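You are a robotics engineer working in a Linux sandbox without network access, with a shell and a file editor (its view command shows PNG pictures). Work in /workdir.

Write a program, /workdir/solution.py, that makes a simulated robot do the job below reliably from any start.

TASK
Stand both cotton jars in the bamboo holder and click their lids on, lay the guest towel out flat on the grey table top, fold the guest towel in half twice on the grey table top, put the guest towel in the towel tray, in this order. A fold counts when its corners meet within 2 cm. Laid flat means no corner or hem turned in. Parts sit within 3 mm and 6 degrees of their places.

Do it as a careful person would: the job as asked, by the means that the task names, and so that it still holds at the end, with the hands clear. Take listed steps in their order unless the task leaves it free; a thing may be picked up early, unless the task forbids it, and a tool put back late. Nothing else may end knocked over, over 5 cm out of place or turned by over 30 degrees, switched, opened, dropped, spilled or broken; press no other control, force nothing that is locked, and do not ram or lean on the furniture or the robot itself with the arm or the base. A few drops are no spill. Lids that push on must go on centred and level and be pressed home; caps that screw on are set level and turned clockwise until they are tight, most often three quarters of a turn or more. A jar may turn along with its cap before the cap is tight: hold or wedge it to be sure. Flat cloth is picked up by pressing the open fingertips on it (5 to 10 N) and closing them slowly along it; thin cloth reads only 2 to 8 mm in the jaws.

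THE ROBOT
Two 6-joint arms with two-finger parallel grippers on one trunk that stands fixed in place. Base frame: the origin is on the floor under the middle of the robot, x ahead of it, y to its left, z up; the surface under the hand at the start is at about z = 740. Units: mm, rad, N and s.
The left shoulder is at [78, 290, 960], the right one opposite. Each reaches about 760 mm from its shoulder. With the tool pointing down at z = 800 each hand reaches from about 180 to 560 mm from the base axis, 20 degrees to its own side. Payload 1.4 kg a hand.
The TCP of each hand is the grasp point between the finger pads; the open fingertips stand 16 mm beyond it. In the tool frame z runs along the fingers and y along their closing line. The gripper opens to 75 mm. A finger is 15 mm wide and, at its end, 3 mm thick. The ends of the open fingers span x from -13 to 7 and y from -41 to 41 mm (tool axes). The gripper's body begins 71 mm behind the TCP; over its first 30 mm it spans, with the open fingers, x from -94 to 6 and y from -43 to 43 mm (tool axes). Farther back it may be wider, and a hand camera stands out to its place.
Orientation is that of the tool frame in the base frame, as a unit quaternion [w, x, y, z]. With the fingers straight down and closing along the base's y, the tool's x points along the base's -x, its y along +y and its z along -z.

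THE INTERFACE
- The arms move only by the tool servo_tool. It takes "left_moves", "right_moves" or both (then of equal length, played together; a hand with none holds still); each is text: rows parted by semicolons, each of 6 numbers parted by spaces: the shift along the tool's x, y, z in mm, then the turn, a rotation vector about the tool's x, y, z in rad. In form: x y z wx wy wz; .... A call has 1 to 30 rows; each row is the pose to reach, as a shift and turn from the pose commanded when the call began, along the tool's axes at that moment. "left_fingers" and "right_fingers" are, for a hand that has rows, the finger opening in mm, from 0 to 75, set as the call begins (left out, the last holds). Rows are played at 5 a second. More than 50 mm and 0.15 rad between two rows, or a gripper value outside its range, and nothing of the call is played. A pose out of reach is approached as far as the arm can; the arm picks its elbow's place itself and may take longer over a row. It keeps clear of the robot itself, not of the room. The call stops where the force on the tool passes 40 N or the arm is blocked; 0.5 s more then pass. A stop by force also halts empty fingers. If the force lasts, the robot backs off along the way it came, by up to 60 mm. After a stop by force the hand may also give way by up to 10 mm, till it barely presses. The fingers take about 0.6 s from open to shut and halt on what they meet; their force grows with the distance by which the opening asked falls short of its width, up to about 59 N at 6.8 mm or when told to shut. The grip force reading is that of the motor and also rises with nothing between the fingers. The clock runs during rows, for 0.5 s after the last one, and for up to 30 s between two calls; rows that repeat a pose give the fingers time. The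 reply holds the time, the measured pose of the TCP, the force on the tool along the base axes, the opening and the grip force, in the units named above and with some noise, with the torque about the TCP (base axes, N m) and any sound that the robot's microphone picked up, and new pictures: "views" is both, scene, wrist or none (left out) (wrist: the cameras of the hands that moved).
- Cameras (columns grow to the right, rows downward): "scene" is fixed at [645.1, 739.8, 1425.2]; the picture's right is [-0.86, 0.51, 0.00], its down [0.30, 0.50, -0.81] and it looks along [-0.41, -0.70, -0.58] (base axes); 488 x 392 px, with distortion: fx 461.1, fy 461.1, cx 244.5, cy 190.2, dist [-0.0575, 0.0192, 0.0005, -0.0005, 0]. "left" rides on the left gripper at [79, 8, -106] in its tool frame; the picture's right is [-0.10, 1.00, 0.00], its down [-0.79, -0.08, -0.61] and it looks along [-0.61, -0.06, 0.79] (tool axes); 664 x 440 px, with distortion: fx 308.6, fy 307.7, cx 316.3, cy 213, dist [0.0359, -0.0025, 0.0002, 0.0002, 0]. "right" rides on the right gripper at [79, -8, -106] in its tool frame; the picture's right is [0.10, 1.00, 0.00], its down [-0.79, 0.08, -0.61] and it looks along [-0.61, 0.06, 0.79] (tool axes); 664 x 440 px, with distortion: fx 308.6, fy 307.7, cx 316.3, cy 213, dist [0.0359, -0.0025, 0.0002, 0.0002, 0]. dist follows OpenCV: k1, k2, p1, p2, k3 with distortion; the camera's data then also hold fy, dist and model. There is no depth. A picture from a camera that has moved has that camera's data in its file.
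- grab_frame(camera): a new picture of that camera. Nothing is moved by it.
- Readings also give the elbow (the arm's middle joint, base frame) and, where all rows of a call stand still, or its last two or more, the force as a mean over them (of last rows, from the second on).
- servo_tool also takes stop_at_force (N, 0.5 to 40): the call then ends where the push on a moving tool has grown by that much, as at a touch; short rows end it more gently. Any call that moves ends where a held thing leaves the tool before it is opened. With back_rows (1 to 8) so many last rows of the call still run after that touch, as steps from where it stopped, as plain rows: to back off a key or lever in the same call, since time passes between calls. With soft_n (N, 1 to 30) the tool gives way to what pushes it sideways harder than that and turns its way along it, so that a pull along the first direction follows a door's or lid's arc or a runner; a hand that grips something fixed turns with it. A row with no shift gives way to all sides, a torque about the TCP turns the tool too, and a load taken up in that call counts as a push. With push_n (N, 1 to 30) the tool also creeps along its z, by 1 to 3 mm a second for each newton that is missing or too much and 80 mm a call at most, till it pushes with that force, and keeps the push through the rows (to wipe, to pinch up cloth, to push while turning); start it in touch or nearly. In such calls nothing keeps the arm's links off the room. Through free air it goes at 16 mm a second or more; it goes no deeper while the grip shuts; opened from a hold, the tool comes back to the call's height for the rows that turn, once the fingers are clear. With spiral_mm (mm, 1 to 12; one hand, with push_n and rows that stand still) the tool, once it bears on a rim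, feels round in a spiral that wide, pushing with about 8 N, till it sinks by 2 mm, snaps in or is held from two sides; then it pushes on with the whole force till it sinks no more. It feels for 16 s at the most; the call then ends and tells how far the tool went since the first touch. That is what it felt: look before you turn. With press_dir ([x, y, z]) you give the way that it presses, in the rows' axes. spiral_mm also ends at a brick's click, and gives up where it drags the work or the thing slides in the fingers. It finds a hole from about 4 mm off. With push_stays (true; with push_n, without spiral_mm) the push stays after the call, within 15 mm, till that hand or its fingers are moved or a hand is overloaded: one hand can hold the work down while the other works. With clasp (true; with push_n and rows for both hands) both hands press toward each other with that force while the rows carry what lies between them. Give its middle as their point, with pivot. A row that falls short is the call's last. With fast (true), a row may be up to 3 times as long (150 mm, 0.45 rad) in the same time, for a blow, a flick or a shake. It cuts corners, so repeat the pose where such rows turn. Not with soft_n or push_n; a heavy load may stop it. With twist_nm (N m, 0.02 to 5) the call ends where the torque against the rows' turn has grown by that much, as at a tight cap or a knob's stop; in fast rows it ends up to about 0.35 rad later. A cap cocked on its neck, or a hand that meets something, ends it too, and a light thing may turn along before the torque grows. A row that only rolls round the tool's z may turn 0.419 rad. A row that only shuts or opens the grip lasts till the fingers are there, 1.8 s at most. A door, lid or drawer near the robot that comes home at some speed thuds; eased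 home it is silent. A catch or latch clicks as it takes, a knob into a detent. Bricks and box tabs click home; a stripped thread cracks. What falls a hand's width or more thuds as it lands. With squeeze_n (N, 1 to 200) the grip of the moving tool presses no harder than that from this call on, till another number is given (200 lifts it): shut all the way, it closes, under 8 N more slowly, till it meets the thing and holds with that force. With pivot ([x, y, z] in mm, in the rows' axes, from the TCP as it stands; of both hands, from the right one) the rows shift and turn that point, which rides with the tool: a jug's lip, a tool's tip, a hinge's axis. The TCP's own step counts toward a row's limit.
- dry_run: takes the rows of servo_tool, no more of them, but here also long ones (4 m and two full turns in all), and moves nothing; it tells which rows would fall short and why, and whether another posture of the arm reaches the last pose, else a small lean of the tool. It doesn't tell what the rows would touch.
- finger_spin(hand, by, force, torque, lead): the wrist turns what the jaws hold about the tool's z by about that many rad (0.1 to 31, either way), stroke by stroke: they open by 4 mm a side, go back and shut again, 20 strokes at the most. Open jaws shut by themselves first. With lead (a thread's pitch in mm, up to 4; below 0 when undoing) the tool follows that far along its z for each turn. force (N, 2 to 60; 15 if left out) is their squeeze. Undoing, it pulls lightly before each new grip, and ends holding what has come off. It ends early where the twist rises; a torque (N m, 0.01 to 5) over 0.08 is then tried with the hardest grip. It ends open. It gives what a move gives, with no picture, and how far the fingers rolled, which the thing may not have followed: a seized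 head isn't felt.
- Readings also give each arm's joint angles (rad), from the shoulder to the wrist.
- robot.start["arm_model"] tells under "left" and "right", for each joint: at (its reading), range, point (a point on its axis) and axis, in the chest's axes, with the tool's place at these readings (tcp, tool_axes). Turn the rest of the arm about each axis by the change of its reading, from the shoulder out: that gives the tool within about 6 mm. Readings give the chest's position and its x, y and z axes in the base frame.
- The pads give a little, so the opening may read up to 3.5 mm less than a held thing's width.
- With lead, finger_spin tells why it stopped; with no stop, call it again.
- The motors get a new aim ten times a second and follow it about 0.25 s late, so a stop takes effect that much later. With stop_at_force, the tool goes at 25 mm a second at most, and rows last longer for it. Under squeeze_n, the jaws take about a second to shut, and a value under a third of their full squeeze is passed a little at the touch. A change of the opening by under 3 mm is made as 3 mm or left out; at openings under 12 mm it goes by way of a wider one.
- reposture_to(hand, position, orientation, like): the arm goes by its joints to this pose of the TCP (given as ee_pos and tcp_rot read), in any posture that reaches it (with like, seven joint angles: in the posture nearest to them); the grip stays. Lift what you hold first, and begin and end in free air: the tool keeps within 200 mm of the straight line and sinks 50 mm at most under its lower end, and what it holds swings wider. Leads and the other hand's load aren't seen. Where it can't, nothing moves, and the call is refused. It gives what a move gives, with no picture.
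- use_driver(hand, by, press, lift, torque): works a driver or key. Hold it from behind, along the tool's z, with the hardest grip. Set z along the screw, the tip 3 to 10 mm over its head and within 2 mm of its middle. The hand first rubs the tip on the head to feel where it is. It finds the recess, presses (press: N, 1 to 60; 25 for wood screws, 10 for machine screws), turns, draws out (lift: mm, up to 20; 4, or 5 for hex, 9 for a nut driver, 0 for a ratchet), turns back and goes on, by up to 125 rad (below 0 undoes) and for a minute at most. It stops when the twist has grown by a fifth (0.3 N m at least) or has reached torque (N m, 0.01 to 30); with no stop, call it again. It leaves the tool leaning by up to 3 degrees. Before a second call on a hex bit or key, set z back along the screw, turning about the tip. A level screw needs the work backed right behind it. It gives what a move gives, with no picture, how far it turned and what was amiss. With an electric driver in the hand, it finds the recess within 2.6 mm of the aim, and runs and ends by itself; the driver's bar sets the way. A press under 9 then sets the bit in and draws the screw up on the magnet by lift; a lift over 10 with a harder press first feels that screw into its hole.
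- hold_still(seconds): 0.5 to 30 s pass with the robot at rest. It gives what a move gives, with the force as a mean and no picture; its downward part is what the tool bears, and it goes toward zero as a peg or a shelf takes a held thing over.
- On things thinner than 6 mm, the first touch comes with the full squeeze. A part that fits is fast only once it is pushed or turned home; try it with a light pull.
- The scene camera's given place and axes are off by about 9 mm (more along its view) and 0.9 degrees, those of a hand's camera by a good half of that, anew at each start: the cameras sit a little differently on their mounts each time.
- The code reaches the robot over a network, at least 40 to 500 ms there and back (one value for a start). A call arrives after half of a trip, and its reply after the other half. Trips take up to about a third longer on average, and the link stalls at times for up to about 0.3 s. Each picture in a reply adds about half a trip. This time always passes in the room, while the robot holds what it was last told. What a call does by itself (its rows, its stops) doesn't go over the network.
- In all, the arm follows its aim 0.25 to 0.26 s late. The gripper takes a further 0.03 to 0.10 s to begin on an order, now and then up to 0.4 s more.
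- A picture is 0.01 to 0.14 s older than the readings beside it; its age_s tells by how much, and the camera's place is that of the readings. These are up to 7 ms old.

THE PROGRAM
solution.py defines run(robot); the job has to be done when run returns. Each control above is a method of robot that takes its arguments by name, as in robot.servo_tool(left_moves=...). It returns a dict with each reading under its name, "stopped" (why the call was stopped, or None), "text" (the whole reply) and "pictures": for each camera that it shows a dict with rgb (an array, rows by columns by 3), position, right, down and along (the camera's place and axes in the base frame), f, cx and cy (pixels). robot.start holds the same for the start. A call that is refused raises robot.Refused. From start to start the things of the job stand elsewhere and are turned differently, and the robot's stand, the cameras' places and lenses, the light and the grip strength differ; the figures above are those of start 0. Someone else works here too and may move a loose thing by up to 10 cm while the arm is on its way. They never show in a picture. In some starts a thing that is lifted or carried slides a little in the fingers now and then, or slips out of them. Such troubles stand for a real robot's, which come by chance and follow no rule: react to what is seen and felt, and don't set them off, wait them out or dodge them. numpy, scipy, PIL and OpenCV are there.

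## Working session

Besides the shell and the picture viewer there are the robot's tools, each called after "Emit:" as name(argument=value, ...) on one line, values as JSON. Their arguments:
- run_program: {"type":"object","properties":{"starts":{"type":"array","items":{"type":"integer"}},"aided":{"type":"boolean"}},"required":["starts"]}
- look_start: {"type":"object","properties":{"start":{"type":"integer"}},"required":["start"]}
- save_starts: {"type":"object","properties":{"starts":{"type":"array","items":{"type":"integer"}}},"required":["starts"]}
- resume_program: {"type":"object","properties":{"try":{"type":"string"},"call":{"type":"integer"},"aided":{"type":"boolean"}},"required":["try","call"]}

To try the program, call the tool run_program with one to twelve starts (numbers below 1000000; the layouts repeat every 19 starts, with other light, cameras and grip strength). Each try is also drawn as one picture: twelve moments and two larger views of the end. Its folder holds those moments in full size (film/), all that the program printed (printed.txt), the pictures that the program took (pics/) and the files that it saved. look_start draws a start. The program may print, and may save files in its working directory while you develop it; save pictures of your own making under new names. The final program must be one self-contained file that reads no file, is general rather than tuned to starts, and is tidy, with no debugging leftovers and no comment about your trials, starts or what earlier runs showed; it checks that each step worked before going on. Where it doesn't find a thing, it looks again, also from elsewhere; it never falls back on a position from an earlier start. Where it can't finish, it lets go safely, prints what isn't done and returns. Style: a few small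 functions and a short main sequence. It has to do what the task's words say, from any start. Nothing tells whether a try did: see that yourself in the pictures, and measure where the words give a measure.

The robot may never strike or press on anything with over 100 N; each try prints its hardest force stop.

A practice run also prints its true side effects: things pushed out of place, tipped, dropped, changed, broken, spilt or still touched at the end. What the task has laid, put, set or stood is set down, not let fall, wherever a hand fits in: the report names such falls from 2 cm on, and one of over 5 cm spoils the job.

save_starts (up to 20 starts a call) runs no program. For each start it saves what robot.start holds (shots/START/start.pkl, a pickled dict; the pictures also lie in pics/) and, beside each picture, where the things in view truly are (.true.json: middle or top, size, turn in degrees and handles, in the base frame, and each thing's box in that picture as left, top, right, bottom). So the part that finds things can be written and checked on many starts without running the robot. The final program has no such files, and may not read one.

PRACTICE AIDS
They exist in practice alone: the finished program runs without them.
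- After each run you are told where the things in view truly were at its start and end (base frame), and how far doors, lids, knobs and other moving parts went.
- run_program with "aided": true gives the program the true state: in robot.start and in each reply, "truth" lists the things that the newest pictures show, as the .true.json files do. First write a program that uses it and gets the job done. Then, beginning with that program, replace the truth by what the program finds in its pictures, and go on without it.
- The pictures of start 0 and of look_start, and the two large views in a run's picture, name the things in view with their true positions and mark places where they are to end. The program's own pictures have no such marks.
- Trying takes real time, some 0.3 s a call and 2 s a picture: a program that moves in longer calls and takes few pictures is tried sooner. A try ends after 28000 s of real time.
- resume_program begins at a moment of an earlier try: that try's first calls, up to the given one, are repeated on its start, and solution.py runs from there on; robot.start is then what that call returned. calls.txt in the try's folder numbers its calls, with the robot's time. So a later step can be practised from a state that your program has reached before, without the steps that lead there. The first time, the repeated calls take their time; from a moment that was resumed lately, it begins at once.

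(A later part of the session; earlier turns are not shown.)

View /workdir/tmp/v.png

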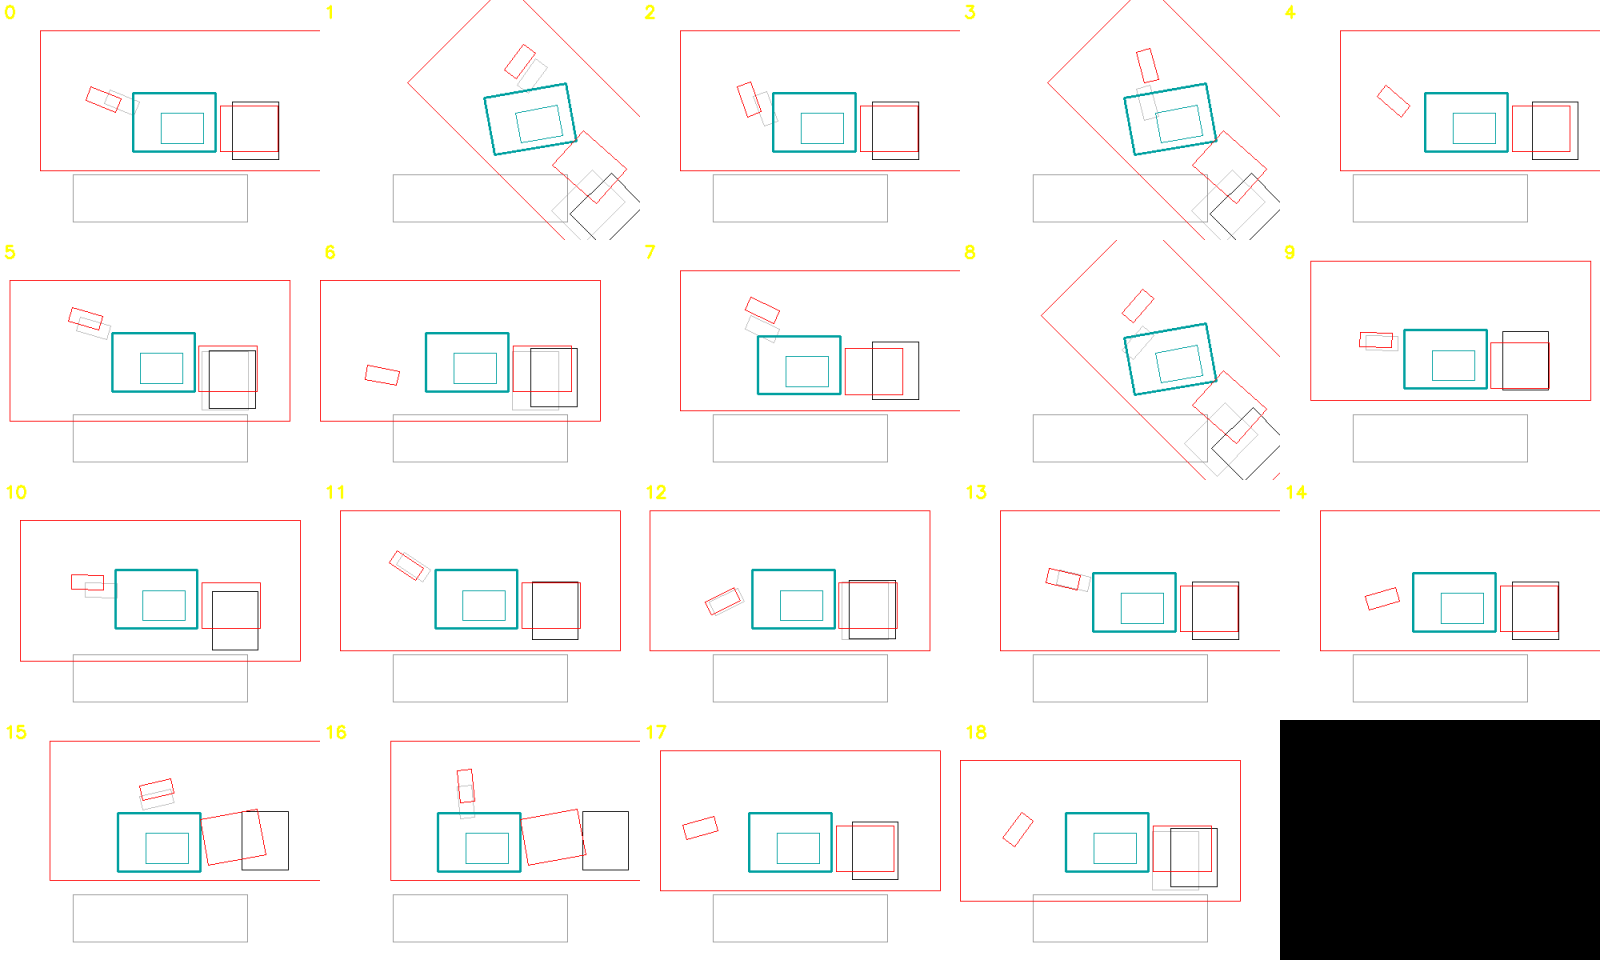

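```bash
cd /workdir; wc -l src/*.py; cat src/p7_main.py; cat dev/build.sh; cat dev/e50.py
```

```text
   258 src/p1_geometry.py
    87 src/p2_motion.py
   302 src/p3_vision.py
   364 src/p4_scene.py
   345 src/p5_jars.py
  1015 src/p6_towel.py
    38 src/p7_main.py
  2409 total


# ---------------------------------------------------------------- the job

def let_go_safely(scene):
    """Set down whatever the hands still hold."""
    for arm in scene.rig.arms:
        if arm.held:
            plan = Plan(0, Thing(arm.held.kind, arm.pose @ arm.held.pose), arm, np.arccos(-arm.pose[2, 2]))
            put_aside(scene, plan, free_places(scene, arm.place, 40))
    hands_off(scene)


def attempt(scene, what, step, *details):
    """Do a step and tell whether it worked; if it can't be done, let go safely and say so."""
    troubles = (Failed, scene.rig.robot.Refused)
    try:
        step(scene, *details)
        return True
    except troubles as trouble:
        print("Not done: %s (%s)." % (what, trouble))
        with suppress(*troubles):
            let_go_safely(scene)
        return False


def run(robot):
    scene = Scene(Rig(robot))
    if not attempt(scene, "all of the job", Scene.survey):
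        return
    homes = {thing: thing.pose for thing in scene.all("tray", "holder")}
    done = (attempt(scene, "the jars, their lids and the towel", fill_holder, JARS)
            and attempt(scene, "the lids and the towel", fill_holder, ("lid",))
            and attempt(scene, "the towel", do_towel))
    for thing, home in homes.items():
        done &= attempt(scene, "putting the %s back" % thing.kind, put_back, thing, home)
    if attempt(scene, "taking the hands clear", Scene.park, *scene.rig.arms) and done:
        print("The job is done.")
#!/bin/bash
# usage: build.sh main.py [resume folder] [calls]
cd /workdir; cat src/p[1-6]_*.py $1 dev/logwrap.py > solution.py
if [ -n "$2" ]; then python3 -c "import sys;sys.path.insert(0,'dev');import lg;lg.link('/workdir/runs/$2')"; echo "RESUME = ('/workdir/runs/$2', $3)" >> solution.py; fi
python3 -c "import solution"
def Q(tag, axes, arm=None):
    T = true_towel()[0]; T = T[ORDER]
    P = -(T - T[0])[1:, :2] @ axes.T
    tips = '' if arm is None else 'tips %s op %.1f' % (np.r_[axes @ (fingertips(arm.pose) - T[0])[:2], fingertips(arm.pose)[2] - TABLE].round(), arm.opening)
    DBG('Q %-8s' % tag, str(P.round().astype(int).tolist()).replace(' ', '').replace('],[', ' ')[2:-2], 'z', (T[:, 2] - TABLE).round(), 'max %.0f' % length(T[:, None, :2] - T[:, :2]).max(), tips)
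def finger_on(scene, place, along):
    arm = min(scene.rig.arms, key=lambda arm: arm.distance(place)); bearing = arm.bearing(place)
    spin = (heading(along) - bearing + np.pi / 2) % np.pi - np.pi / 2
    return arm, next(p for p in (tips_at(place, aimed(bearing, tilt, spin)) for tilt in CLOTH_TILTS) if possible(scene, arm, p))
def stroke(scene, corner, floor, at=(90, 30), z=20, travel=11, pat=(22, 20), pz=21, side=0.0):
    rig = scene.rig
    arm, first = finger_on(scene, at_height(corner.place + np.array(at) @ corner.axes, TABLE + floor + z), corner.axes[0])
    scene.park(rig.other(arm)); scene.go({arm: shifted(first, 45 * UP)}, fingers=0, rest=1)
    rig.move({arm: [shifted(first, up * UP) for up in (16, 6, 0)]}, 12, rest=1, touching=True)
    Q('touch', corner.axes, arm); begun = arm.place; way = at_height(np.array([-1, side]) @ corner.axes, 0)
    for reach in range(15, 55, 7):
        rig.move({arm: [shifted(first, reach * way)]}, 8, touching=True)
        if (arm.place - begun) @ way > travel: break
    Q('drawn%d' % reach, corner.axes, arm)
    rig.move({arm: [shifted(arm.pose, 15 * UP), shifted(arm.pose, 45 * UP)]}, 12)
    Q('off', corner.axes)
    if pat:
        last = tips_at(at_height(corner.place + np.array(pat) @ corner.axes, TABLE + floor + pz), first[:3, :3])
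        rig.move({arm: [shifted(last, up * UP) for up in (45, 16, 6, 0)]}, 12, rest=1, touching=True)
        Q('pat', corner.axes, arm)
        rig.move({arm: [shifted(arm.pose, 15 * UP), shifted(arm.pose, 45 * UP)]}, 12)
        Q('off', corner.axes)
def true_corner(axes):
    T = true_towel()[0][:, :2] @ axes.T
    return OpenCorner((T.min(0) - 5) @ axes, axes)
def run(robot):
    global ORDER, DRAG_STEP
    rig, scene = restore('st140'); V = variant(VARIANTS); tray = scene.one('tray')
    corner = OpenCorner(np.array([487.7, 118.0]), np.array([[-0.019, -1.0], [-1.0, 0.019]])); ORDER = np.argsort(true_towel()[0][:, 2])
    BITES[4] = V.get('bite', (35, 13, [56, 43, 31, 22, 0], 0.66, 8, 59, 14)); DRAG_STEP = V.get('step', 22); floor = 0
    Q('before', corner.axes)
    for s in V['do']:
        if s == 'drag':
            draw_in(scene, corner); floor = 6
            corner = true_corner(np.array([[0.071, -0.997], [-0.997, -0.071]])); Q('dragged', corner.axes)
        elif s == 'look': corners_apart(scene, corner, 18 + floor)
        else: DBG('STROKE', s); stroke(scene, corner, floor, **s)
VARIANTS = [dict(do=[{}, 'look', 'drag', {}, 'look', {}, 'look']),
  dict(bite=(44, 13, [64, 50, 37, 25, 0], 0.66, 8, 59, 14), do=['drag', dict(z=24), dict(z=24, at=(60, 30)), 'look'])]
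```

```bash
cd /workdir; sed -n 1,420p src/p6_towel.py
```

```text
# ---------------------------------------------------------------- seeing the towel

LONG, SHORT = 412.0, 290.0
Corner = namedtuple("Corner", "flaw place inward")


def line_through(points):
    """The middle and direction of some points, and how far they stray from that line."""
    middle = points.mean(0)
    _, spread, axes = np.linalg.svd(points - middle, full_matrices=False)
    return middle, axes[0] * np.sign(axes[0] @ (points[-1] - points[0])), spread[1] / np.sqrt(len(points))


def crossing(point, direction, other, other_direction):
    return point + direction * ((other - point) @ left_of(other_direction)) / (direction @ left_of(other_direction))


class Cloth:
    """The towel's outline, anticlockwise in steps of 2 mm, as some views show it at a height over the table."""

    def __init__(self, views, near, height=3):
        self.views, self.grid = views, Grid(near, 480, 2)
        votes = evidence(views, "teal", self.grid, TABLE + height)
        self.teal = cv2.morphologyEx((votes > 0).astype(np.uint8), cv2.MORPH_OPEN, np.ones((3, 3), np.uint8))
        rims = [rim[::-1, 0] * self.grid.cell + self.grid.places[0, 0]
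                for rim in cv2.findContours(self.teal, cv2.RETR_EXTERNAL, cv2.CHAIN_APPROX_NONE)[0] if len(rim) > 40]
        if not rims:
            raise Failed("the towel is not to be seen")
        rim = max(rims, key=lambda rim: len(rim) - length(rim - near[:2]).min())
        rim = gaussian_filter1d(rim.astype(float), 1.2, axis=0, mode="wrap")
        run = np.r_[0, np.cumsum(length(np.roll(rim, -1, 0) - rim))]
        self.outline = np.stack([np.interp(np.arange(0, run[-1], 2), run[:-1], v, period=run[-1]) for v in rim.T], -1)
        self.middle = self.outline.mean(0)
        self.share = cv2.contourArea(self.outline.astype(np.float32)) / (LONG * SHORT)
        self.hidden = self.grid.read(cv2.dilate((votes == 0).astype(np.float32), np.ones((9, 9))), self.outline) > 0

    @cached_property
    def corners(self):
        """The places where the outline turns between two straight legs, those most like a towel's corner first."""
        outline = self.outline
        before, after = (unit(sign * (np.roll(outline, -18 * sign, 0) - outline)) for sign in (-1, 1))
        bend = np.arctan2((left_of(before) * after).sum(1), (before * after).sum(1))
        corners = []
        for at in np.flatnonzero((bend == maximum_filter1d(bend, 25, mode="wrap")) & (bend > 0.7)):
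            if np.take(self.hidden, at + np.arange(-10, 11), mode="wrap").any():
                continue
            legs = (at + np.array([np.arange(-30, -3), np.arange(4, 31)])) % len(outline)
            (one, coming, stray), (other, going, stray_too) = (line_through(outline[leg[~self.hidden[leg]]]) for leg in legs)
            angle = np.arctan2(left_of(coming) @ going, coming @ going)
            if 0.6 < angle < 2.7:
                place = crossing(one, coming, other, going)
                flaw = 3 * abs(angle - np.pi / 2) + stray + stray_too + 0.25 * length(outline - place).min()
                corners.append(Corner(flaw, place, unit(going - coming)))
        return sorted(corners, key=by_first)

    def corner_near(self, place, reach, flaw=np.inf):
        near = [corner for corner in self.corners if length(corner.place - place) < reach and corner.flaw < flaw]
        return min(near, key=lambda corner: length(corner.place - place), default=None)

    def corner_at(self, place, axes, stretch=(10, 45)):
        """Where two edges meet near a place, given the two ways into the cloth.

        The second edge is taken at a stretch of it, by the distances from the corner; None if that is not seen.
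        """
        facing = left_of(unit(np.roll(self.outline, -3, 0) - np.roll(self.outline, 3, 0))) @ axes.T
        for more, edge in itertools.product((45, 0, 0), (0, 1)):
            off, along = ((self.outline - place) @ axes[[edge, 1 - edge]].T).T
            first, last = stretch if edge else (10, 45)
            on = ~self.hidden & (facing[:, edge] > 0.7) & (abs(off) < 48) & (along > first) & (along < last + more)
            if on.sum() >= 3:
                place = place + np.median(off[on]) * axes[edge]
        return place if on.sum() >= 3 else None

    def box(self, away):
        """The corners of the tightest rectangle round the towel: far left, far right, near left, near right."""
        box = cv2.boxPoints(cv2.minAreaRect(self.outline.astype(np.float32))).astype(float)
        box = box[np.argsort(-box @ away)]
        return np.vstack([pair[np.argsort(-pair @ left_of(away))] for pair in (box[:2], box[2:])])

    @cached_property
    def creases(self):
        """How much darker each cell is than those round it, as along the edge of a layer that lies on another."""
        total, weight = 0.0, 1e-6
        for view in self.views:
            light, seen = view.from_above(view.layers["light"], self.grid, TABLE + 8)
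            total, weight = total + (1 - light / (cv2.GaussianBlur(light, (0, 0), 3) + 0.01)) * seen**4, weight + seen**4
        return total / weight

    def edge_shows(self, start, direction):
        """How plainly an edge, begun at a corner about along a direction, goes on over other cloth."""
        inner, best = cv2.erode(self.teal, np.ones((13, 13), np.uint8)), 0.0
        for angle in heading(direction) + np.linspace(-0.2, 0.2, 21):
            line = start + np.arange(40, 300, 2)[:, None] * toward(angle)
            line = line[self.grid.read(inner, line) > 0.5][:40]
            if len(line) > 20:
                best = max(best, np.median(self.grid.read(self.creases, line)))
        return best


def look_at(scene, places, distance):
    """Views of {arm: place}, at once where the arms leave each other room."""
    poses = {arm: scene.viewpoint(arm, at_height(place, TABLE), distance) for arm, place in places.items()}
    poses = {arm: pose for arm, pose in poses.items() if pose is not None}
    if len(poses) == 2 and apart(poses) > 10:
        return scene.look(poses, room=90, fingers=75)
    views = []
    for arm, pose in poses.items():
        other = scene.rig.other(arm)
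        if not holds(other):
            scene.park(other)
        if apart({arm: pose, other: None}) > 0:
            views += scene.look({arm: pose}, room=90, fingers=75)
    return views


def see_towel(scene, near, height=3):
    """Look at the towel with the free hands, from place to place, till all of its outline has been seen."""
    arms, tried = [arm for arm in scene.rig.arms if not holds(arm)], [near + 1000]
    aside = left_of(unit(near)) * 88 * (len(arms) - 1)
    views = look_at(scene, {arm: near + arm.side * aside for arm in arms}, 420)
    for _ in range(7):
        cloth = Cloth(views, near, height)
        hidden = cloth.outline[cloth.hidden]
        hidden = hidden[length(hidden[:, None] - tried).min(1, initial=99) > 70]
        if len(arms) == 1:
            hidden = hidden[length(hidden - scene.rig.other(arms[0]).place[:2]) > 230]
        if not len(hidden):
            break
        tried.append(hidden[(length(hidden[:, None] - hidden) < 120).sum(1).argmax()])
        place = tried[-1] + 20 * unit(tried[-1] - cloth.middle)
        views += look_at(scene, {min(arms, key=lambda arm: arm.distance(place)): place}, 400)
    SHOW(views, cloth)
    return cloth


def find_towel(scene, near):
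    """Look for the towel where it should be, then in the tray and all over the table."""
    for place in [near, scene.one("tray").place[:2], (420, 0), (380, 300), (380, -300), (600, 150), (600, -150)]:
        with suppress(Failed):
            cloth = see_towel(scene, np.array(place, float))
            if cloth.share > 0.1:
                return cloth
    raise Failed("the towel is not to be found")


# ---------------------------------------------------------------- gripping and carrying cloth

CLOTH_TILTS = np.radians([0, 6, 12, -8, 18, -16, 24, -24, 30, 36, 42, 47, 54, 60, 67, 75, 82, 90])
PINCH_INSET, PINCH_OPENING = 45.0, 60
# A pinch of one layer reads less than this.
ONE_LAYER = 6.8
# To take so many layers by their edge: how far from it and how high they are pinned, the openings, the most roll,
# the force on the table (a fingertip that is pressed hard sticks), the squeeze, and the edge's height.
BITES = {1: (20, 3.3, [38, 0], 0.1, 13, 40, 3), 2: (26, 7.5, [44, 31, 18, 0], 0.46, 7, 22, 11),
         4: (35, 13, [56, 43, 31, 22, 0], 0.66, 8, 59, 14)}
# A grip shuts in steps, each with its pose and opening. One on an edge has the hand's yaw and tilt, that edge's
# place and height, the way into the cloth, and the way and distance from the nearer corner.
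Grip = namedtuple("Grip", "cost poses openings force squeeze yaw tilt edge height inward aside", defaults=[40] + [None] * 6)
NO_GRIP = Grip(np.inf, None, None, None)


def fingertips(pose):
    return carry(pose, [-4.6 * np.tanh(10 * pose[2, 0]), 0, 16])


def tips_at(place, rotation):
    return frame(place - fingertips(frame(rotation=rotation)), rotation)


def holds(arm):
    return 1.2 < arm.opening < 25


def apart(poses):
    """How much room there is to spare between the two arms at {arm: pose, or None as it stands}."""
    one, other = (arm.body(pose) for arm, pose in poses.items())
    return length(one[:, None] - other).min() - 138


def possible(scene, arm, pose, opening=10, slack=0.06, room=9):
    """Whether a pose is in reach and has room; the fingertips may be on the table or in the tray."""
    tray = scene.one("tray")
    within = outside("tray", carry(inverse(tray.pose), fingertips(pose))) < -8 - opening / 2
    return arm.slack(pose) > slack and scene.room(arm, shifted(pose, 12 * UP), opening, [tray] * int(within)) > room


def carrying(scene, arm, place, grip=None):
    """The most upright pose with the shut fingertips at a place; an edge that they hold is kept level if it can be."""
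    bearing = arm.bearing(place)
    spin = 0 if grip is None else grip.yaw - bearing

    def cost(lean):
        slant = 0 if grip is None else abs(np.sin(lean[0]) * np.cos(spin - lean[1]) - np.sin(grip.tilt))
        return abs(lean[0]) + abs(lean[1]) / 6 + 2 * slant

    leans = sorted(itertools.product(CLOTH_TILTS, (0, 0.5, -0.5, 1, -1, 1.5, -1.5)), key=cost)
    poses = (tips_at(place, aimed(bearing + swerve, tilt, spin - swerve)) for tilt, swerve in leans)
    return next((pose for pose in poses if possible(scene, arm, pose)), None)


def leaned(scene, arm, pose, back, angles, opening=10):
    """A pose turned about its fingertips, so that they point against a direction, by the first angle that is possible."""
    poses = (tips_at(fingertips(pose), turn(at_height(angle * left_of(back), 0)) @ pose[:3, :3]) for angle in angles)
    return next((pose for pose in poses if possible(scene, arm, pose, opening)), None)


def slant(grip, pose):
    """How far from level the edge is that a grip has taken, with the hand at a pose."""
    return np.inf if pose is None else abs(np.arcsin(pose[2, 0]) + grip.tilt)


def plan_pinch(scene, arm, place, height=1):
    """The easiest way to pinch up the top layer at a place."""
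    best = NO_GRIP
    for swerve in sorted(np.radians(np.arange(-75, 76, 15)), key=abs):
        if abs(swerve) >= best.cost:
            break
        poses = (tips_at(at_height(place, TABLE + height), aimed(arm.bearing(place) + swerve, tilt)) for tilt in CLOTH_TILTS)
        pose = next((pose for pose in poses if possible(scene, arm, pose, PINCH_OPENING)), None)
        if pose is not None:
            cost = abs(swerve) + 2 * np.arccos(-pose[2, 2]) ** 2
            best = min(best, Grip(cost, [pose, pose], [PINCH_OPENING, 0], 9), key=by_first)
    return best


def plan_bite(scene, arm, corner, aside, inward, layers):
    """The ways to take cloth by its edge, beside a corner, most upright first.

    The inner finger pins the cloth, and the hand rolls so that the outer one sweeps along the table and under it.
    """
    (bite, rise, openings, most, force, squeeze, height), edge = BITES[layers], corner + aside
    pin = at_height(edge + bite * inward, TABLE - 1.5 + rise)
    widths = np.maximum(openings, 2.7 * layers)
    rolls = np.arcsin(np.minimum(rise / widths, most))
    sides = sorted((left_of(inward), -left_of(inward)), key=lambda side: -side @ toward(arm.bearing(edge)))
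    for tilt, side in itertools.product(CLOTH_TILTS[:12], sides):
        poses = (tips_at(pin - width / 2 * at_height(np.cos(roll) * inward, np.sin(roll)),
                         turn(at_height(-roll * left_of(inward), 0)) @ aimed(heading(side), tilt))
                 for width, roll in zip(widths, rolls))
        grip = Grip(abs(tilt), list(poses), openings, force, squeeze, heading(side), tilt, edge, height, inward, aside)
        if fits(scene, arm, grip):
            yield grip


def fits(scene, arm, grip, **margins):
    return all(possible(scene, arm, grip.poses[step], max(10, grip.openings[step]), **margins) for step in (0, -1))


def aim_again(view, grip):
    """A grip on an edge, moved to where a close view shows that edge and its corner; None if they aren't there."""
    corner, inset = grip.edge - grip.aside, length(grip.aside)
    seen = Cloth([view], grip.edge, grip.height).corner_at(corner, np.array([unit(grip.aside), grip.inward]),
                                                           (inset - 8, inset + 8))
    DBG("aim", view.arm.name, seen is not None and np.array([unit(grip.aside), grip.inward]) @ (seen - corner), "corner", corner)
    if seen is None:
        return None
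    return grip._replace(poses=[shifted(pose, at_height(seen - corner, 0)) for pose in grip.poses])


def touch_down(scene, poses, force, heights=(25, 12, 6, 2)):
    """Lower the fingertips to {arm: pose} and press; tell how much higher than that they come to rest."""
    scene.rig.move({arm: [shifted(pose, z * UP) for z in heights] for arm, pose in poses.items()}, 22, touching=True)
    scene.rig.move({arm: [arm.pressing(shifted(arm.pose, -2 * UP), force)] for arm in poses}, step=6, touching=True)
    return {arm: UP * (fingertips(arm.pose) - fingertips(pose)) for arm, pose in poses.items()}


def grasp(scene, grips):
    """Press the open fingertips down at {arm: grip}, shut them and lift a little; tell whether all hold cloth."""
    rig, first, overs = scene.rig, next(iter(grips.values())), {}
    for arm, grip in grips.items():
        poses = [raised(backed(grip.poses[0], back), grip.poses[0][2, 3] + 100) for back in (45, 90, 0)]
        overs[arm] = next((pose for pose in poses if possible(scene, arm, pose, grip.openings[0])), poses[-1])
    scene.go(overs, room=80, fingers=first.openings[0])
    if first.edge is not None:
        grips = {view.arm: aim_again(view, grips[view.arm]) for view in rig.views(*grips)}
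        if not all(grip and fits(scene, arm, grip, slack=-0.1, room=2) for arm, grip in grips.items()):
            DBG("no fit", [g is None for g in grips.values()])
            return False
    rest = touch_down(scene, {arm: grip.poses[0] for arm, grip in grips.items()}, first.force if first.edge is None else 9)
    if first.edge is not None and max(high[2] for high in rest.values()) > 16:
        DBG("too high", rest.values())
        lift_off(scene, *grips)
        return False
    for step, opening in list(enumerate(first.openings))[1:]:
        ways = {arm: [arm.pressing(shifted(grip.poses[step], rest[arm]), grip.force)] for arm, grip in grips.items()}
        if rig.move(ways, 10 if len(first.openings) == 2 else 7, rest=0 if opening else 4,
                    fingers=opening, squeeze_n=first.squeeze, touching=True):
            DBG("JAM", step, str(rig.reply["stopped"])[:70])
            rig.move(ways, rest=4, fingers=opening, touching=True)
    rig.move({arm: [shifted(grip.poses[-1], 25 * UP)] for arm, grip in grips.items()}, step=12)
    DBG("lifted", *["%s tilt %.0f rest %.0f op %.1f" % (a.name, np.degrees(np.arccos(-g.poses[0][2, 2])), rest[a][2], a.opening) for a, g in grips.items()], TRUE(*grips))
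    return all(holds(arm) for arm in grips)


def smooth_out(scene, arm, pose, openings, onward=np.zeros(2)):
    """Undo a pinch: press down at a pose and open step by step, so that the fingertips spread the ridge again."""
    pose = shifted(pose, touch_down(scene, {arm: pose}, 9, (6, 0))[arm])
    for opening in openings:
        scene.rig.move({arm: [arm.pressing(shifted(pose, at_height(onward * (opening - 16), 0)), 9)]},
                       step=7, rest=1, fingers=opening, touching=True)
    lift_off(scene, arm)


def pinch(scene, grips, most):
    """Pinch up cloth: harder if a hand comes up empty; lightly and crosswise if it reads more than it should."""
    grasp(scene, grips)
    for arm, grip in grips.items():
        if arm.opening > most:
            smooth_out(scene, arm, shifted(grip.poses[0], 5 * UP), (30, PINCH_OPENING))
            turned = tips_at(fingertips(grip.poses[0]) + 3 * UP, grip.poses[0][:3, :3] @ about_z(np.pi / 2 * arm.side))
            pose = turned if possible(scene, arm, turned, 45) else grip.poses[0]
            grasp(scene, {arm: Grip(0, [pose, pose], [45, 0], 5)})
        if not holds(arm):
            grasp(scene, {arm: grip._replace(force=15)})
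    return all(holds(arm) for arm in grips)


def bring(scene, ways, grips=None, step=30, **options):
    """Move the fingertips, with what they hold, in straight lines through {arm: [place, ...]}."""
    ways, poses = {arm: np.vstack([fingertips(arm.aim), way]) for arm, way in ways.items()}, {}
    pieces = int(max(length(np.diff(way, axis=0)).max() for way in ways.values()) / 110) + 1
    for arm, way in ways.items():
        poses[arm] = [arm.aim]
        for place in np.linspace(way[:-1], way[1:], pieces + 1)[1:].swapaxes(0, 1).reshape(-1, 3):
            pose = carrying(scene, arm, place, grips and grips[arm])
            poses[arm].append(poses[arm][-1] if pose is None else pose)
            if pose is None: DBG("no pose", arm.name, place)
    if scene.rig.move({arm: way[1:] for arm, way in poses.items()}, step, **options):
        DBG("STOPPED", NEWS())
        scene.go({arm: way[-1] for arm, way in poses.items()}, step=step)


def lift_off(scene, *arms):
    scene.rig.move({arm: [shifted(arm.pose, 30 * UP), shifted(arm.pose, 75 * UP)] for arm in arms}, step=15)
    DBG("released", TRUE())


def release(scene, *arms, opening=30):
    scene.rig.stay(arms, 3, fingers=opening)
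    lift_off(scene, *arms)


def pat(scene, poses):
    """Press down with the shut fingertips at {arm: pose}, where a grip has left the cloth curled up."""
    scene.go({arm: shifted(pose, 50 * UP) for arm, pose in poses.items()}, fingers=0, rest=1)
    touch_down(scene, poses, 10, (30, 18, 9, 3, 0))
    scene.rig.stay(poses, 2, touching=True)
    lift_off(scene, *poses)


# ---------------------------------------------------------------- laying the towel out

Station = namedtuple("Station", "middle away")
GRIP_INSET = 13.0
# The hands' way when they lay the hanging towel down: how far from the station's middle, and how high.
LAY = np.array([(-215, 312), (-185, 278), (-70, 226), (20, 156), (90, 60), (124, 10)])


def station_points(station, across, deep):
    """A place by its distances to the left of the station's middle and away from the robot."""
    return station.middle + np.multiply.outer(across, left_of(station.away)) + np.multiply.outer(deep, station.away)


def laying_way(station, arm, span):
    places = np.maximum(station_points(station, arm.side * span / 2, LAY[:, 0]), [200, -np.inf])
    return np.c_[places, TABLE + LAY[:, 1]]


def plan_hem(scene, ends, goals, away):
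    """Grips for both hands near the ends of a hem, by which it can be brought to {arm: places}, facing a way."""
    along, grips = unit(ends[1] - ends[0]), {}
    for arm, end in zip(scene.rig.arms, ends):
        for grip in itertools.islice(plan_bite(scene, arm, end, arm.side * GRIP_INSET * along, left_of(along), 1), 4):
            grips[arm] = grip._replace(yaw=grip.yaw + heading(away) - heading(grip.inward))
            if all(carrying(scene, arm, place, grips[arm]) is not None for place in goals[arm]):
                break
        else:
            return None
    return grips


def clearance(station, points):
    """How far some points keep from the towel, as it lies flat at a station."""
    off = points[:, :2] - station.middle
    return np.maximum(abs(off @ left_of(station.away)) - LONG / 2, abs(off @ station.away) - SHORT / 2).min(-1)


def find_station(scene, holder_yields=False):
    """Where on the table the towel can lie flat, with every step of the work in reach."""
    footprints = [footprint(scene.one(kind)) for kind in ("tray", "holder")]
    if holder_yields:
        scene = copy.copy(scene)
        scene.things = scene.all("table", "tray")
    middles, options = Grid((400, -100), 400, 15).places.reshape(-1, 1, 2), []
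    corners = np.array([1, -1, 1, -1]) * LONG / 2, np.array([1, 1, -1, -1]) * SHORT / 2
    feet = np.array([arm.foot[:2] for arm in scene.rig.arms * 2])
    for yaw in np.radians(np.arange(-60, 41, 10)):
        stations = Station(middles, toward(yaw))
        held = station_points(stations, *corners)
        tray, holder = (clearance(stations, points) for points in footprints)
        free = [scene.inside_table(held).min(1) - 5, tray - 42, 22 + holder / 7 if holder_yields else holder - 25]
        near = [np.maximum(held[..., 0] - 245, -held[..., 1] - 520).min(1), (640 - length(held - feet).max(1)) / 4]
        cost = np.log(np.exp(-np.clip(free + near, -200, 200) / 15).sum(0))
        least = np.min(free[:3 - holder_yields], 0)
        options += [(cost[k], Station(middles[k, 0].astype(float), toward(yaw)))
                    for k in np.argsort(cost + 99 * (least < -6))[:12] if least[k] >= -6]
    for cost, station in sorted(options, key=by_first):
        flat = station_points(station, *corners)
        ways = {arm: laying_way(station, arm, LONG - 2 * GRIP_INSET)[[0, -1]] for arm in scene.rig.arms}
        if (all(plan_hem(scene, flat[2:] + off * station.away, ways, station.away) for off in (-10, 20))
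                and plan_folds(scene, flat)):
            DBG("station", -15 * cost, station.middle, np.degrees(heading(station.away)))
            return station
    raise Failed("there is no room on the table to lay the towel out")


def pinch_first(scene, choices, height=1, most=ONE_LAYER):
    """Pinch the towel at the first of some {arm: place} that is in reach and gives a hold."""
```

```bash
cd /workdir; sed -n 420,760p src/p6_towel.py
```

```text
    """Pinch the towel at the first of some {arm: place} that is in reach and gives a hold."""
    missed = []
    for choice in choices:
        if len(missed) == 3 or any(length(place - other) < 20 for place in choice.values() for other in missed):
            continue
        grips = {arm: plan_pinch(scene, arm, place, height) for arm, place in choice.items()}
        if max(grip.cost for grip in grips.values()) < np.inf:
            poses = {arm: grips[arm].poses[0] if arm in grips else None for arm in scene.rig.arms}
            scene.park(*[arm for arm in poses if arm not in grips and not holds(arm)])
            if apart(poses) < 0:
                continue
            if pinch(scene, grips, most) or len(grips) == 2:
                return all(holds(arm) for arm in grips)
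            missed += choice.values()
    return False


def spot_on(corner):
    return corner.place + PINCH_INSET * corner.inward


def trail(scene, station, arm):
    """Lift the towel by what one hand holds, and draw it out across the station."""
    end = station_points(station, arm.side * (LONG / 2 + 10), -40)
    starts = [station_points(station, -arm.side * across, -40) for across in range(280, -200, -20)]
    start = next(place for place in starts if scene.gap(at_height(place, TABLE)[None]) > 80
                 and carrying(scene, arm, at_height(place, TABLE + 490)) is not None)
    bring(scene, {arm: [at_height((arm.place[:2] + start) / 2, TABLE + 300), at_height(start, TABLE + 490)]}, rest=2)
    bring(scene, {arm: [at_height(end, TABLE + max(40, 490 - length(start - end)))]})
    DBG("trailed", arm.opening, TRUE(arm))


def span_of(arms):
    return length(fingertips(arms[0].pose) - fingertips(arms[1].pose))


def spread(scene, station):
    """Lift the towel by both hands, stretch it between them and lay it down; tell where they let go."""
    arms = scene.rig.arms
    span = max(span_of(arms) - 20, 220)
    bring(scene, {arm: laying_way(station, arm, span)[:1] for arm in arms})
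    while span < 490 and span - span_of(arms) < 20 and all(holds(arm) for arm in arms):
        span += 35
        bring(scene, {arm: laying_way(station, arm, span)[:1] for arm in arms}, step=12)
    span = span_of(arms)
    DBG("taut", span, [a.opening for a in arms], TRUE(*arms))
    bring(scene, {arm: laying_way(station, arm, span) for arm in arms})
    held = np.array([fingertips(arm.pose)[:2] for arm in arms])
    release(scene, *arms, opening=50)
    return held


def likely_corners(cloth, fresh):
    """Places to pinch, the likeliest to be a true corner first; a fresh heap is best taken where it sticks out."""
    def promise(corner):
        return corner.flaw if corner.flaw < 2.5 and not fresh else 15 - length(corner.place - cloth.middle) / 30

    return [spot_on(corner) for corner in sorted(cloth.corners, key=promise)] + [cloth.middle]


def spread_from_heap(scene, station, spots, **options):
    """Hang the towel by one corner, take what then trails last, which is a corner too, and spread it by both."""
    if not pinch_first(scene, [{arm: place} for place in spots
                               for arm in sorted(scene.rig.arms, key=lambda arm: arm.distance(place))], **options):
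        return None
    one, two = sorted(scene.rig.arms, key=holds, reverse=True)
    trail(scene, station, one)
    if not holds(one):
        return None
    cloth = see_towel(scene, station_points(station, two.side * 110, -40))
    corners = sorted(cloth.corners, key=lambda corner: corner.flaw - length(corner.place - one.place[:2]) / 12)
    return spread(scene, station) if pinch_first(scene, [{two: spot_on(corner)} for corner in corners]) else None


def spread_from_peak(scene, station, cloth, held):
    """The towel lies doubled along its diagonal: spread it by the upper free corner and that one's far neighbour."""
    choices = []
    for peak in cloth.corners:
        other = held[length(held - peak.place).argmax()]
        if peak.flaw < 5 and off_segment(peak.place, *held) > 110:
            leg = max((about_z(angle)[:2, :2] @ peak.inward for angle in (-np.pi / 4, np.pi / 4)),
                      key=lambda leg: leg @ (other - peak.place))
            corner = cloth.corner_near(other, 75)
            places = sorted([spot_on(peak), other if corner is None else spot_on(corner)],
                            key=lambda place: -place @ left_of(station.away))
            DBG("peak", peak.place, peak.flaw, "shows %.3f" % cloth.edge_shows(peak.place, leg))
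            choices.append((peak.flaw - 200 * cloth.edge_shows(peak.place, leg), dict(zip(scene.rig.arms, places))))
    return spread(scene, station) if pinch_first(scene, [choice for _, choice in sorted(choices, key=by_first)]) else None


def near_hem(cloth, station):
    """The ends of the towel's near side, if that is long and straight and the towel lies mostly open behind it."""
    box = cloth.box(station.away)
    along = unit(box[3] - box[2])
    course = unit(np.roll(cloth.outline, -3, 0) - np.roll(cloth.outline, 3, 0))
    side = cloth.outline[(course @ along > 0.85) & ((cloth.outline - box[2]) @ left_of(along) < 45)]
    if cloth.share < 0.55 or len(side) < 140 or np.ptp(side @ along) < 325:
        return None
    ends = side[[(side @ along).argmin(), (side @ along).argmax()]]
    corners = [cloth.corner_near(end, 15, 4) for end in ends]
    return np.array([end if corner is None else corner.place for end, corner in zip(ends, corners)])


def spread_from_side(scene, station, ends, inward):
    """Pinch the top layer near both ends of a side, and spread the towel by these."""
    places = [end + 32 * (arm.side * unit(ends[1] - ends[0]) + inward) for arm, end in zip(scene.rig.arms, ends)]
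    return spread(scene, station) if pinch_first(scene, [dict(zip(scene.rig.arms, places))]) else None


def spread_from_hem(scene, station, ends):
    """Take the near hem by its ends, let the towel hang out and lay it down again; tell whether it was gripped."""
    span = length(ends[1] - ends[0]) - 2 * GRIP_INSET
    ways = {arm: laying_way(station, arm, span) for arm in scene.rig.arms}
    grips = plan_hem(scene, ends, {arm: way[[0, -1]] for arm, way in ways.items()}, station.away)
    if grips is None or not (grasp(scene, grips) or any(holds(arm) for arm in grips)):
        return spread_from_side(scene, station, ends, left_of(unit(ends[1] - ends[0]))) is not None
    if all(holds(arm) for arm in grips):
        bring(scene, {arm: way[:1] for arm, way in ways.items()}, grips, rest=2)
        DBG("hanging", HANG(), TRUE(*ways))
        bring(scene, ways, grips)
        release(scene, *ways)
    return True


def flat_corners(cloth, station):
    """The towel's four corners, if it lies flat with its long sides across."""
    corners = [cloth.corner_near(place, 30, 4.5) for place in cloth.box(station.away)]
    if any(corner is None for corner in corners):
        return None
    places = np.array([corner.place for corner in corners])
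    sides = length(places[[0, 2, 0, 1]] - places[[1, 3, 2, 3]])
    DBG("sides", sides, "share %.2f" % cloth.share, places.round().tolist())
    return places if cloth.share > 0.94 and (abs(sides - [LONG, LONG, SHORT, SHORT]) < [20, 20, 14, 14]).all() else None


def hands_off(scene):
    """Set down whatever cloth the hands still hold, and take them off it."""
    arms = [arm for arm in scene.rig.arms if holds(arm)]
    if arms:
        bring(scene, {arm: [at_height(fingertips(arm.pose), TABLE + 30)] for arm in arms})
    arms = [arm for arm in scene.rig.arms if arm.opening < 25]
    if arms:
        release(scene, *arms, opening=50)


def lay_flat(scene, station, near, open_corner=None):
    """Spread the towel till it lies flat where it can be folded, and tell its corners."""
    held, hem_tries = None, 0
    if open_corner is not None:
        spots = [open_corner.place + inset * open_corner.axes.sum(0) for inset in (38, 55)]
        held, near = spread_from_heap(scene, station, spots, height=12, most=11), station.middle
    for count in range(ROUNDS):
        hands_off(scene)
        cloth = find_towel(scene, near); LIMIT()
        corners, ends, strip = flat_corners(cloth, station), near_hem(cloth, station), neat(cloth, station.away, STRIP)
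        DBG("ROUND", count, "share %.2f" % cloth.share, "hem", ends is not None and ends.round().tolist())
        if corners is not None and plan_folds(scene, corners):
            return corners
        if ends is not None and hem_tries < 6:
            held, hem_tries = None, hem_tries + (1 if spread_from_hem(scene, station, ends) else 3)
        elif strip is not None and count % 3 == 0:
            spread_from_side(scene, station, strip[:2], unit(strip[2] - strip[0]))
            held = None
        elif held is not None and length(held[0] - held[1]) > 365:
            spread_from_peak(scene, station, cloth, held)
            held = None
        else:
            held, hem_tries = spread_from_heap(scene, station, likely_corners(cloth, count == 0)), 0
        near = station.middle
    raise Failed("the towel would not lie flat")


# ---------------------------------------------------------------- folding the towel and putting it away

TRIES, ROUNDS = 12, 40
WING = 0.92
MEETING, F1_GATE = 20, 19.5
# A fold: how far from its corner the end is held, how high it is lifted, how far that draws the other end
# nearer, and the way down to that end in two stages, each after a look: how far short of it, and how high.
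Fold = namedtuple("Fold", "inset top draw stages")
FIRST = Fold(GRIP_INSET, 165, 100, [[(115, 140), (60, 95), (32, 60)], [(10, 30), (0, 14)]])
SECOND = Fold(45, 230, 140, [[(192, 190), (132, 140)], [(77, 85)], [(29, 55), (-4, 24)]])
STRIP, PACKET = (428, 150), (212, 152)
# The inner layer of the second fold comes out longer, so the first fold lays it this far toward the end that stays.
# That makes the hem spring askew, so one hand lays it farther and the other less far.
INNER_SHIFT, SKEW = 14, 6
# The folded towel is drawn by its closed end. Its tail, which stays on the ground, has its middle so far from that
# end, and stops so far short of the tray's middle. The hand's stances: how far ahead of that, how high, how it leans.
TAIL, TAIL_STOP = 187, 65
# Its open end is then pushed so far from the tray's middle, which is a little beyond the wall.
SQUARING = 155
RISE = [(128, 60, 0.66), (90, 112, 0.5)]
SINK = [(122, 66, 0.66), (138, 28, 0.66)]
Move = namedtuple("Move", "cost arm grip goal")
# The corner where the four layers lie free, and the ways from there along the hems and along the open end.
OpenCorner = namedtuple("OpenCorner", "place axes")


def corner_again(view, place, axes, height):
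    """Where a corner is now, as one view shows it near where it should be; None if it isn't there."""
    seen = Cloth([view], place, height).corner_at(place, np.array(axes))
    DBG("again", view.arm.name, place, seen is not None and np.array(axes) @ (seen - place))
    return seen


def plan_folds(scene, corners):
    """The grips for the first fold; None if that or any later step is out of reach."""
    away = left_of(unit(corners[3] - corners[2]))
    goals = {arm: [at_height(end - arm.side * GRIP_INSET * left_of(away) + deep * away, TABLE + height)
                   for deep, height in ((0, FIRST.top), (SHORT - FIRST.draw, 14))]
             for arm, end in zip(scene.rig.arms, corners[2:])}
    grips = plan_hem(scene, corners[2:], goals, away)
    return grips if grips and plan_second_fold(scene, corners[2:] + (SHORT - FIRST.draw) * away) else None


def fold_once(scene, corners):
    """Lift the near hem, which draws the far one nearer, and lay it on that; tell whether it got there."""
    arms, grips = scene.rig.arms, plan_folds(scene, corners)
    if not grasp(scene, grips):
        return False
    bring(scene, {arm: [at_height(grip.edge, TABLE + FIRST.top)] for arm, grip in grips.items()}, grips, step=18)
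    far = corners[:2] + FIRST.draw * unit(corners[2:] - corners[:2])
    for stage in FIRST.stages:
        DBG("stage", TRUE(*arms))
        along = unit(far[1] - far[0])
        far = [corner_again(view, place, (view.arm.side * along, -left_of(along)), 3)
               for view, place in zip(scene.rig.views(*arms), far)]
        if any(place is None for place in far):
            return False
        along = unit(far[1] - far[0])
        goals = [end + (arm.side * FIRST.inset - INNER_SHIFT) * along + (arm.side * SKEW - in_jaws(arm)) * left_of(along)
                 for arm, end in zip(arms, far)]
        bring(scene, {arm: [at_height(goal - short * left_of(along), TABLE + height) for short, height in stage]
                      for arm, goal in zip(arms, goals)}, grips, step=15)
    DBG("over", TRUE(*arms))
    brought = all(holds(arm) for arm in arms)
    curls = {arm: tips_at(at_height(goal + (in_jaws(arm) - 12) * left_of(along), TABLE + 6), arm.aim[:3, :3])
             for arm, goal in zip(arms, goals)}
    release(scene, *arms)
    if brought:
        pat(scene, curls)
    return brought


def in_jaws(arm):
    """How much of a hem lies beyond the fingertips; it is more when they hold it doubled."""
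    return 11 if arm.opening < 3 else 28


def plan_second_fold(scene, ends):
    """The easiest way to lay a strip's right end on its left one, given the ends of its hems."""
    along, plans = unit(ends[0] - ends[1]), []
    across, goal = left_of(along), ends[0] - SECOND.draw * along
    for arm in scene.rig.arms if spine_bites(scene, OpenCorner(goal, np.array([-along, across]))) else ():
        for grip in itertools.islice(plan_bite(scene, arm, ends[1], SECOND.inset * across, along, 2), 5):
            top, end = (carrying(scene, arm, at_height(place + grip.aside, TABLE + height), grip)
                        for place, height in ((ends[1] + 40 * along, SECOND.top), (goal + 6 * along, 24)))
            if top is None or end is None:
                break
            plans.append(Move(np.arccos(-end[2, 2]) + 2 * slant(grip, end), arm, grip, goal))
    return min(plans, key=by_first, default=None)


def fold_again(scene, ends):
    """Lay the right end of the folded towel on its left one; tell whether it got there."""
    plan = plan_second_fold(scene, ends)
    if plan is None:
        DBG("no second fold")
        return False
    rig, (_, arm, grip, goal) = scene.rig, plan
    scene.park(rig.other(arm))
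    if not grasp(scene, {arm: grip}):
        return False
    bring(scene, {arm: [at_height(grip.edge + ahead * grip.inward, TABLE + height)
                        for ahead, height in ((25, 100), (40, SECOND.top))]}, {arm: grip}, step=18)
    for stage in SECOND.stages:
        DBG("stage", arm.opening, TRUE(arm))
        seen = corner_again(rig.views(arm)[0], goal, (-grip.inward, unit(grip.aside)), 11)
        goal = goal if seen is None else seen
        bring(scene, {arm: [at_height(goal + WING * grip.aside - short * grip.inward, TABLE + height)
                            for short, height in stage]}, {arm: grip}, step=15)
    DBG("over", arm.opening, TRUE(arm), 'lean %.0f' % np.degrees(np.arccos(-arm.pose[2, 2])))
    brought = holds(arm)
    rig.stay([arm], 3, fingers=28)
    rig.move({arm: [shifted(arm.aim, at_height(0.4 * up * grip.inward, up)) for up in (15, 35, 70)]}, step=10)
    return brought


def neat(cloth, away, size):
    """The corners of the rectangle round the folded towel, if it fills that and has about a size."""
    box = cloth.box(away)
    sides = np.sort(length(box[0] - box[1:3]))[::-1]
    fill = cloth.share * LONG * SHORT / sides.prod()
    DBG("box", box.round().tolist(), sides, "fill %.2f" % fill, REL(away))
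    return box if fill > 0.82 and (abs(sides - size) < [24, 19]).all() else None


def view_down_on(scene, place):
    """A close view from as nearly straight above a place as a hand gets."""
    poses = ((arm, swerve, scene.viewpoint(arm, place, 255, swerve))
             for arm, swerve in itertools.product(scene.rig.arms, np.radians(np.arange(-105, 106, 15))))
    steepness = [(unit(carry(pose, arm.mount[:3, 3]) - place)[2], arm, swerve) for arm, swerve, pose in poses if pose is not None]
    if not steepness:
        raise Failed("the towel is out of sight")
    _, arm, swerve = max(steepness, key=by_first)
    return scene.view_of(arm, place, 255, swerve)[0]


def corners_apart(scene, corner, height):
    """How far apart the layers' corners lie: the tip of the smooth top layer, and what shows of those under it."""
    view = view_down_on(scene, at_height(corner.place + 25 * corner.axes.sum(0), TABLE + 12))
    grid = Grid((30, 30), 55, 1)
    own, grid.places = grid.places, (corner.place + grid.places @ corner.axes).astype(np.float32)
    light, teal = (view.from_above(image, grid, TABLE + height)[0] for image in (view.layers["light"], view.coloured("teal")))
    teal = cv2.morphologyEx((teal > 0.5).astype(np.uint8), cv2.MORPH_OPEN, np.ones((3, 3), np.uint8))
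    slope = np.hypot(*np.gradient(cv2.GaussianBlur(np.log(light + 0.02), (0, 0), 1)))
    smooth = cv2.morphologyEx(teal * (slope < 0.03), cv2.MORPH_OPEN, cv2.getStructuringElement(cv2.MORPH_ELLIPSE, (5, 5)))
    patches = cv2.connectedComponents(smooth, connectivity=4)[1]
    inner = patches[(smooth > 0) & (abs(own - 60) < 15).all(-1)]
    if not len(inner):
        return np.inf
    top, whole = own[patches == np.bincount(inner).argmax()], own[teal > 0]
    tips = np.vstack([top[top.sum(1).argmin()] - 2.5, whole[(whole @ [[2, 1, 1], [1, 1, 2]]).argmin(0)]])
    SEEN_CORNER(view, corner, height, tips); DBG("APART", length(tips[:, None] - tips).max(), tips.round().astype(int).tolist())
    return length(tips[:, None] - tips).max()


def open_corner(box, toward_it):
    """That corner of the rectangle round the folded towel which lies most in a direction."""
    at = (box @ toward_it).argmax()
    return OpenCorner(box[at], unit(box[np.argsort(-length(box - box[at]))[1:3]] - box[at]))


def fold_twice(scene, station, corners):
    """Fold the flat towel twice, looking at each fold; tell its open corner, if any, and how far apart its corners lie."""
    away, left = station.away, left_of(station.away)
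    if not fold_once(scene, corners):
        return None, np.inf
    DBG("FOLD1")
    strip = neat(see_towel(scene, corners[2:].mean(0) + 115 * away, 8), away, STRIP)
    if strip is None or any(corners_apart(scene, open_corner(strip, away + side), 10) > F1_GATE for side in (-left, left)):
```

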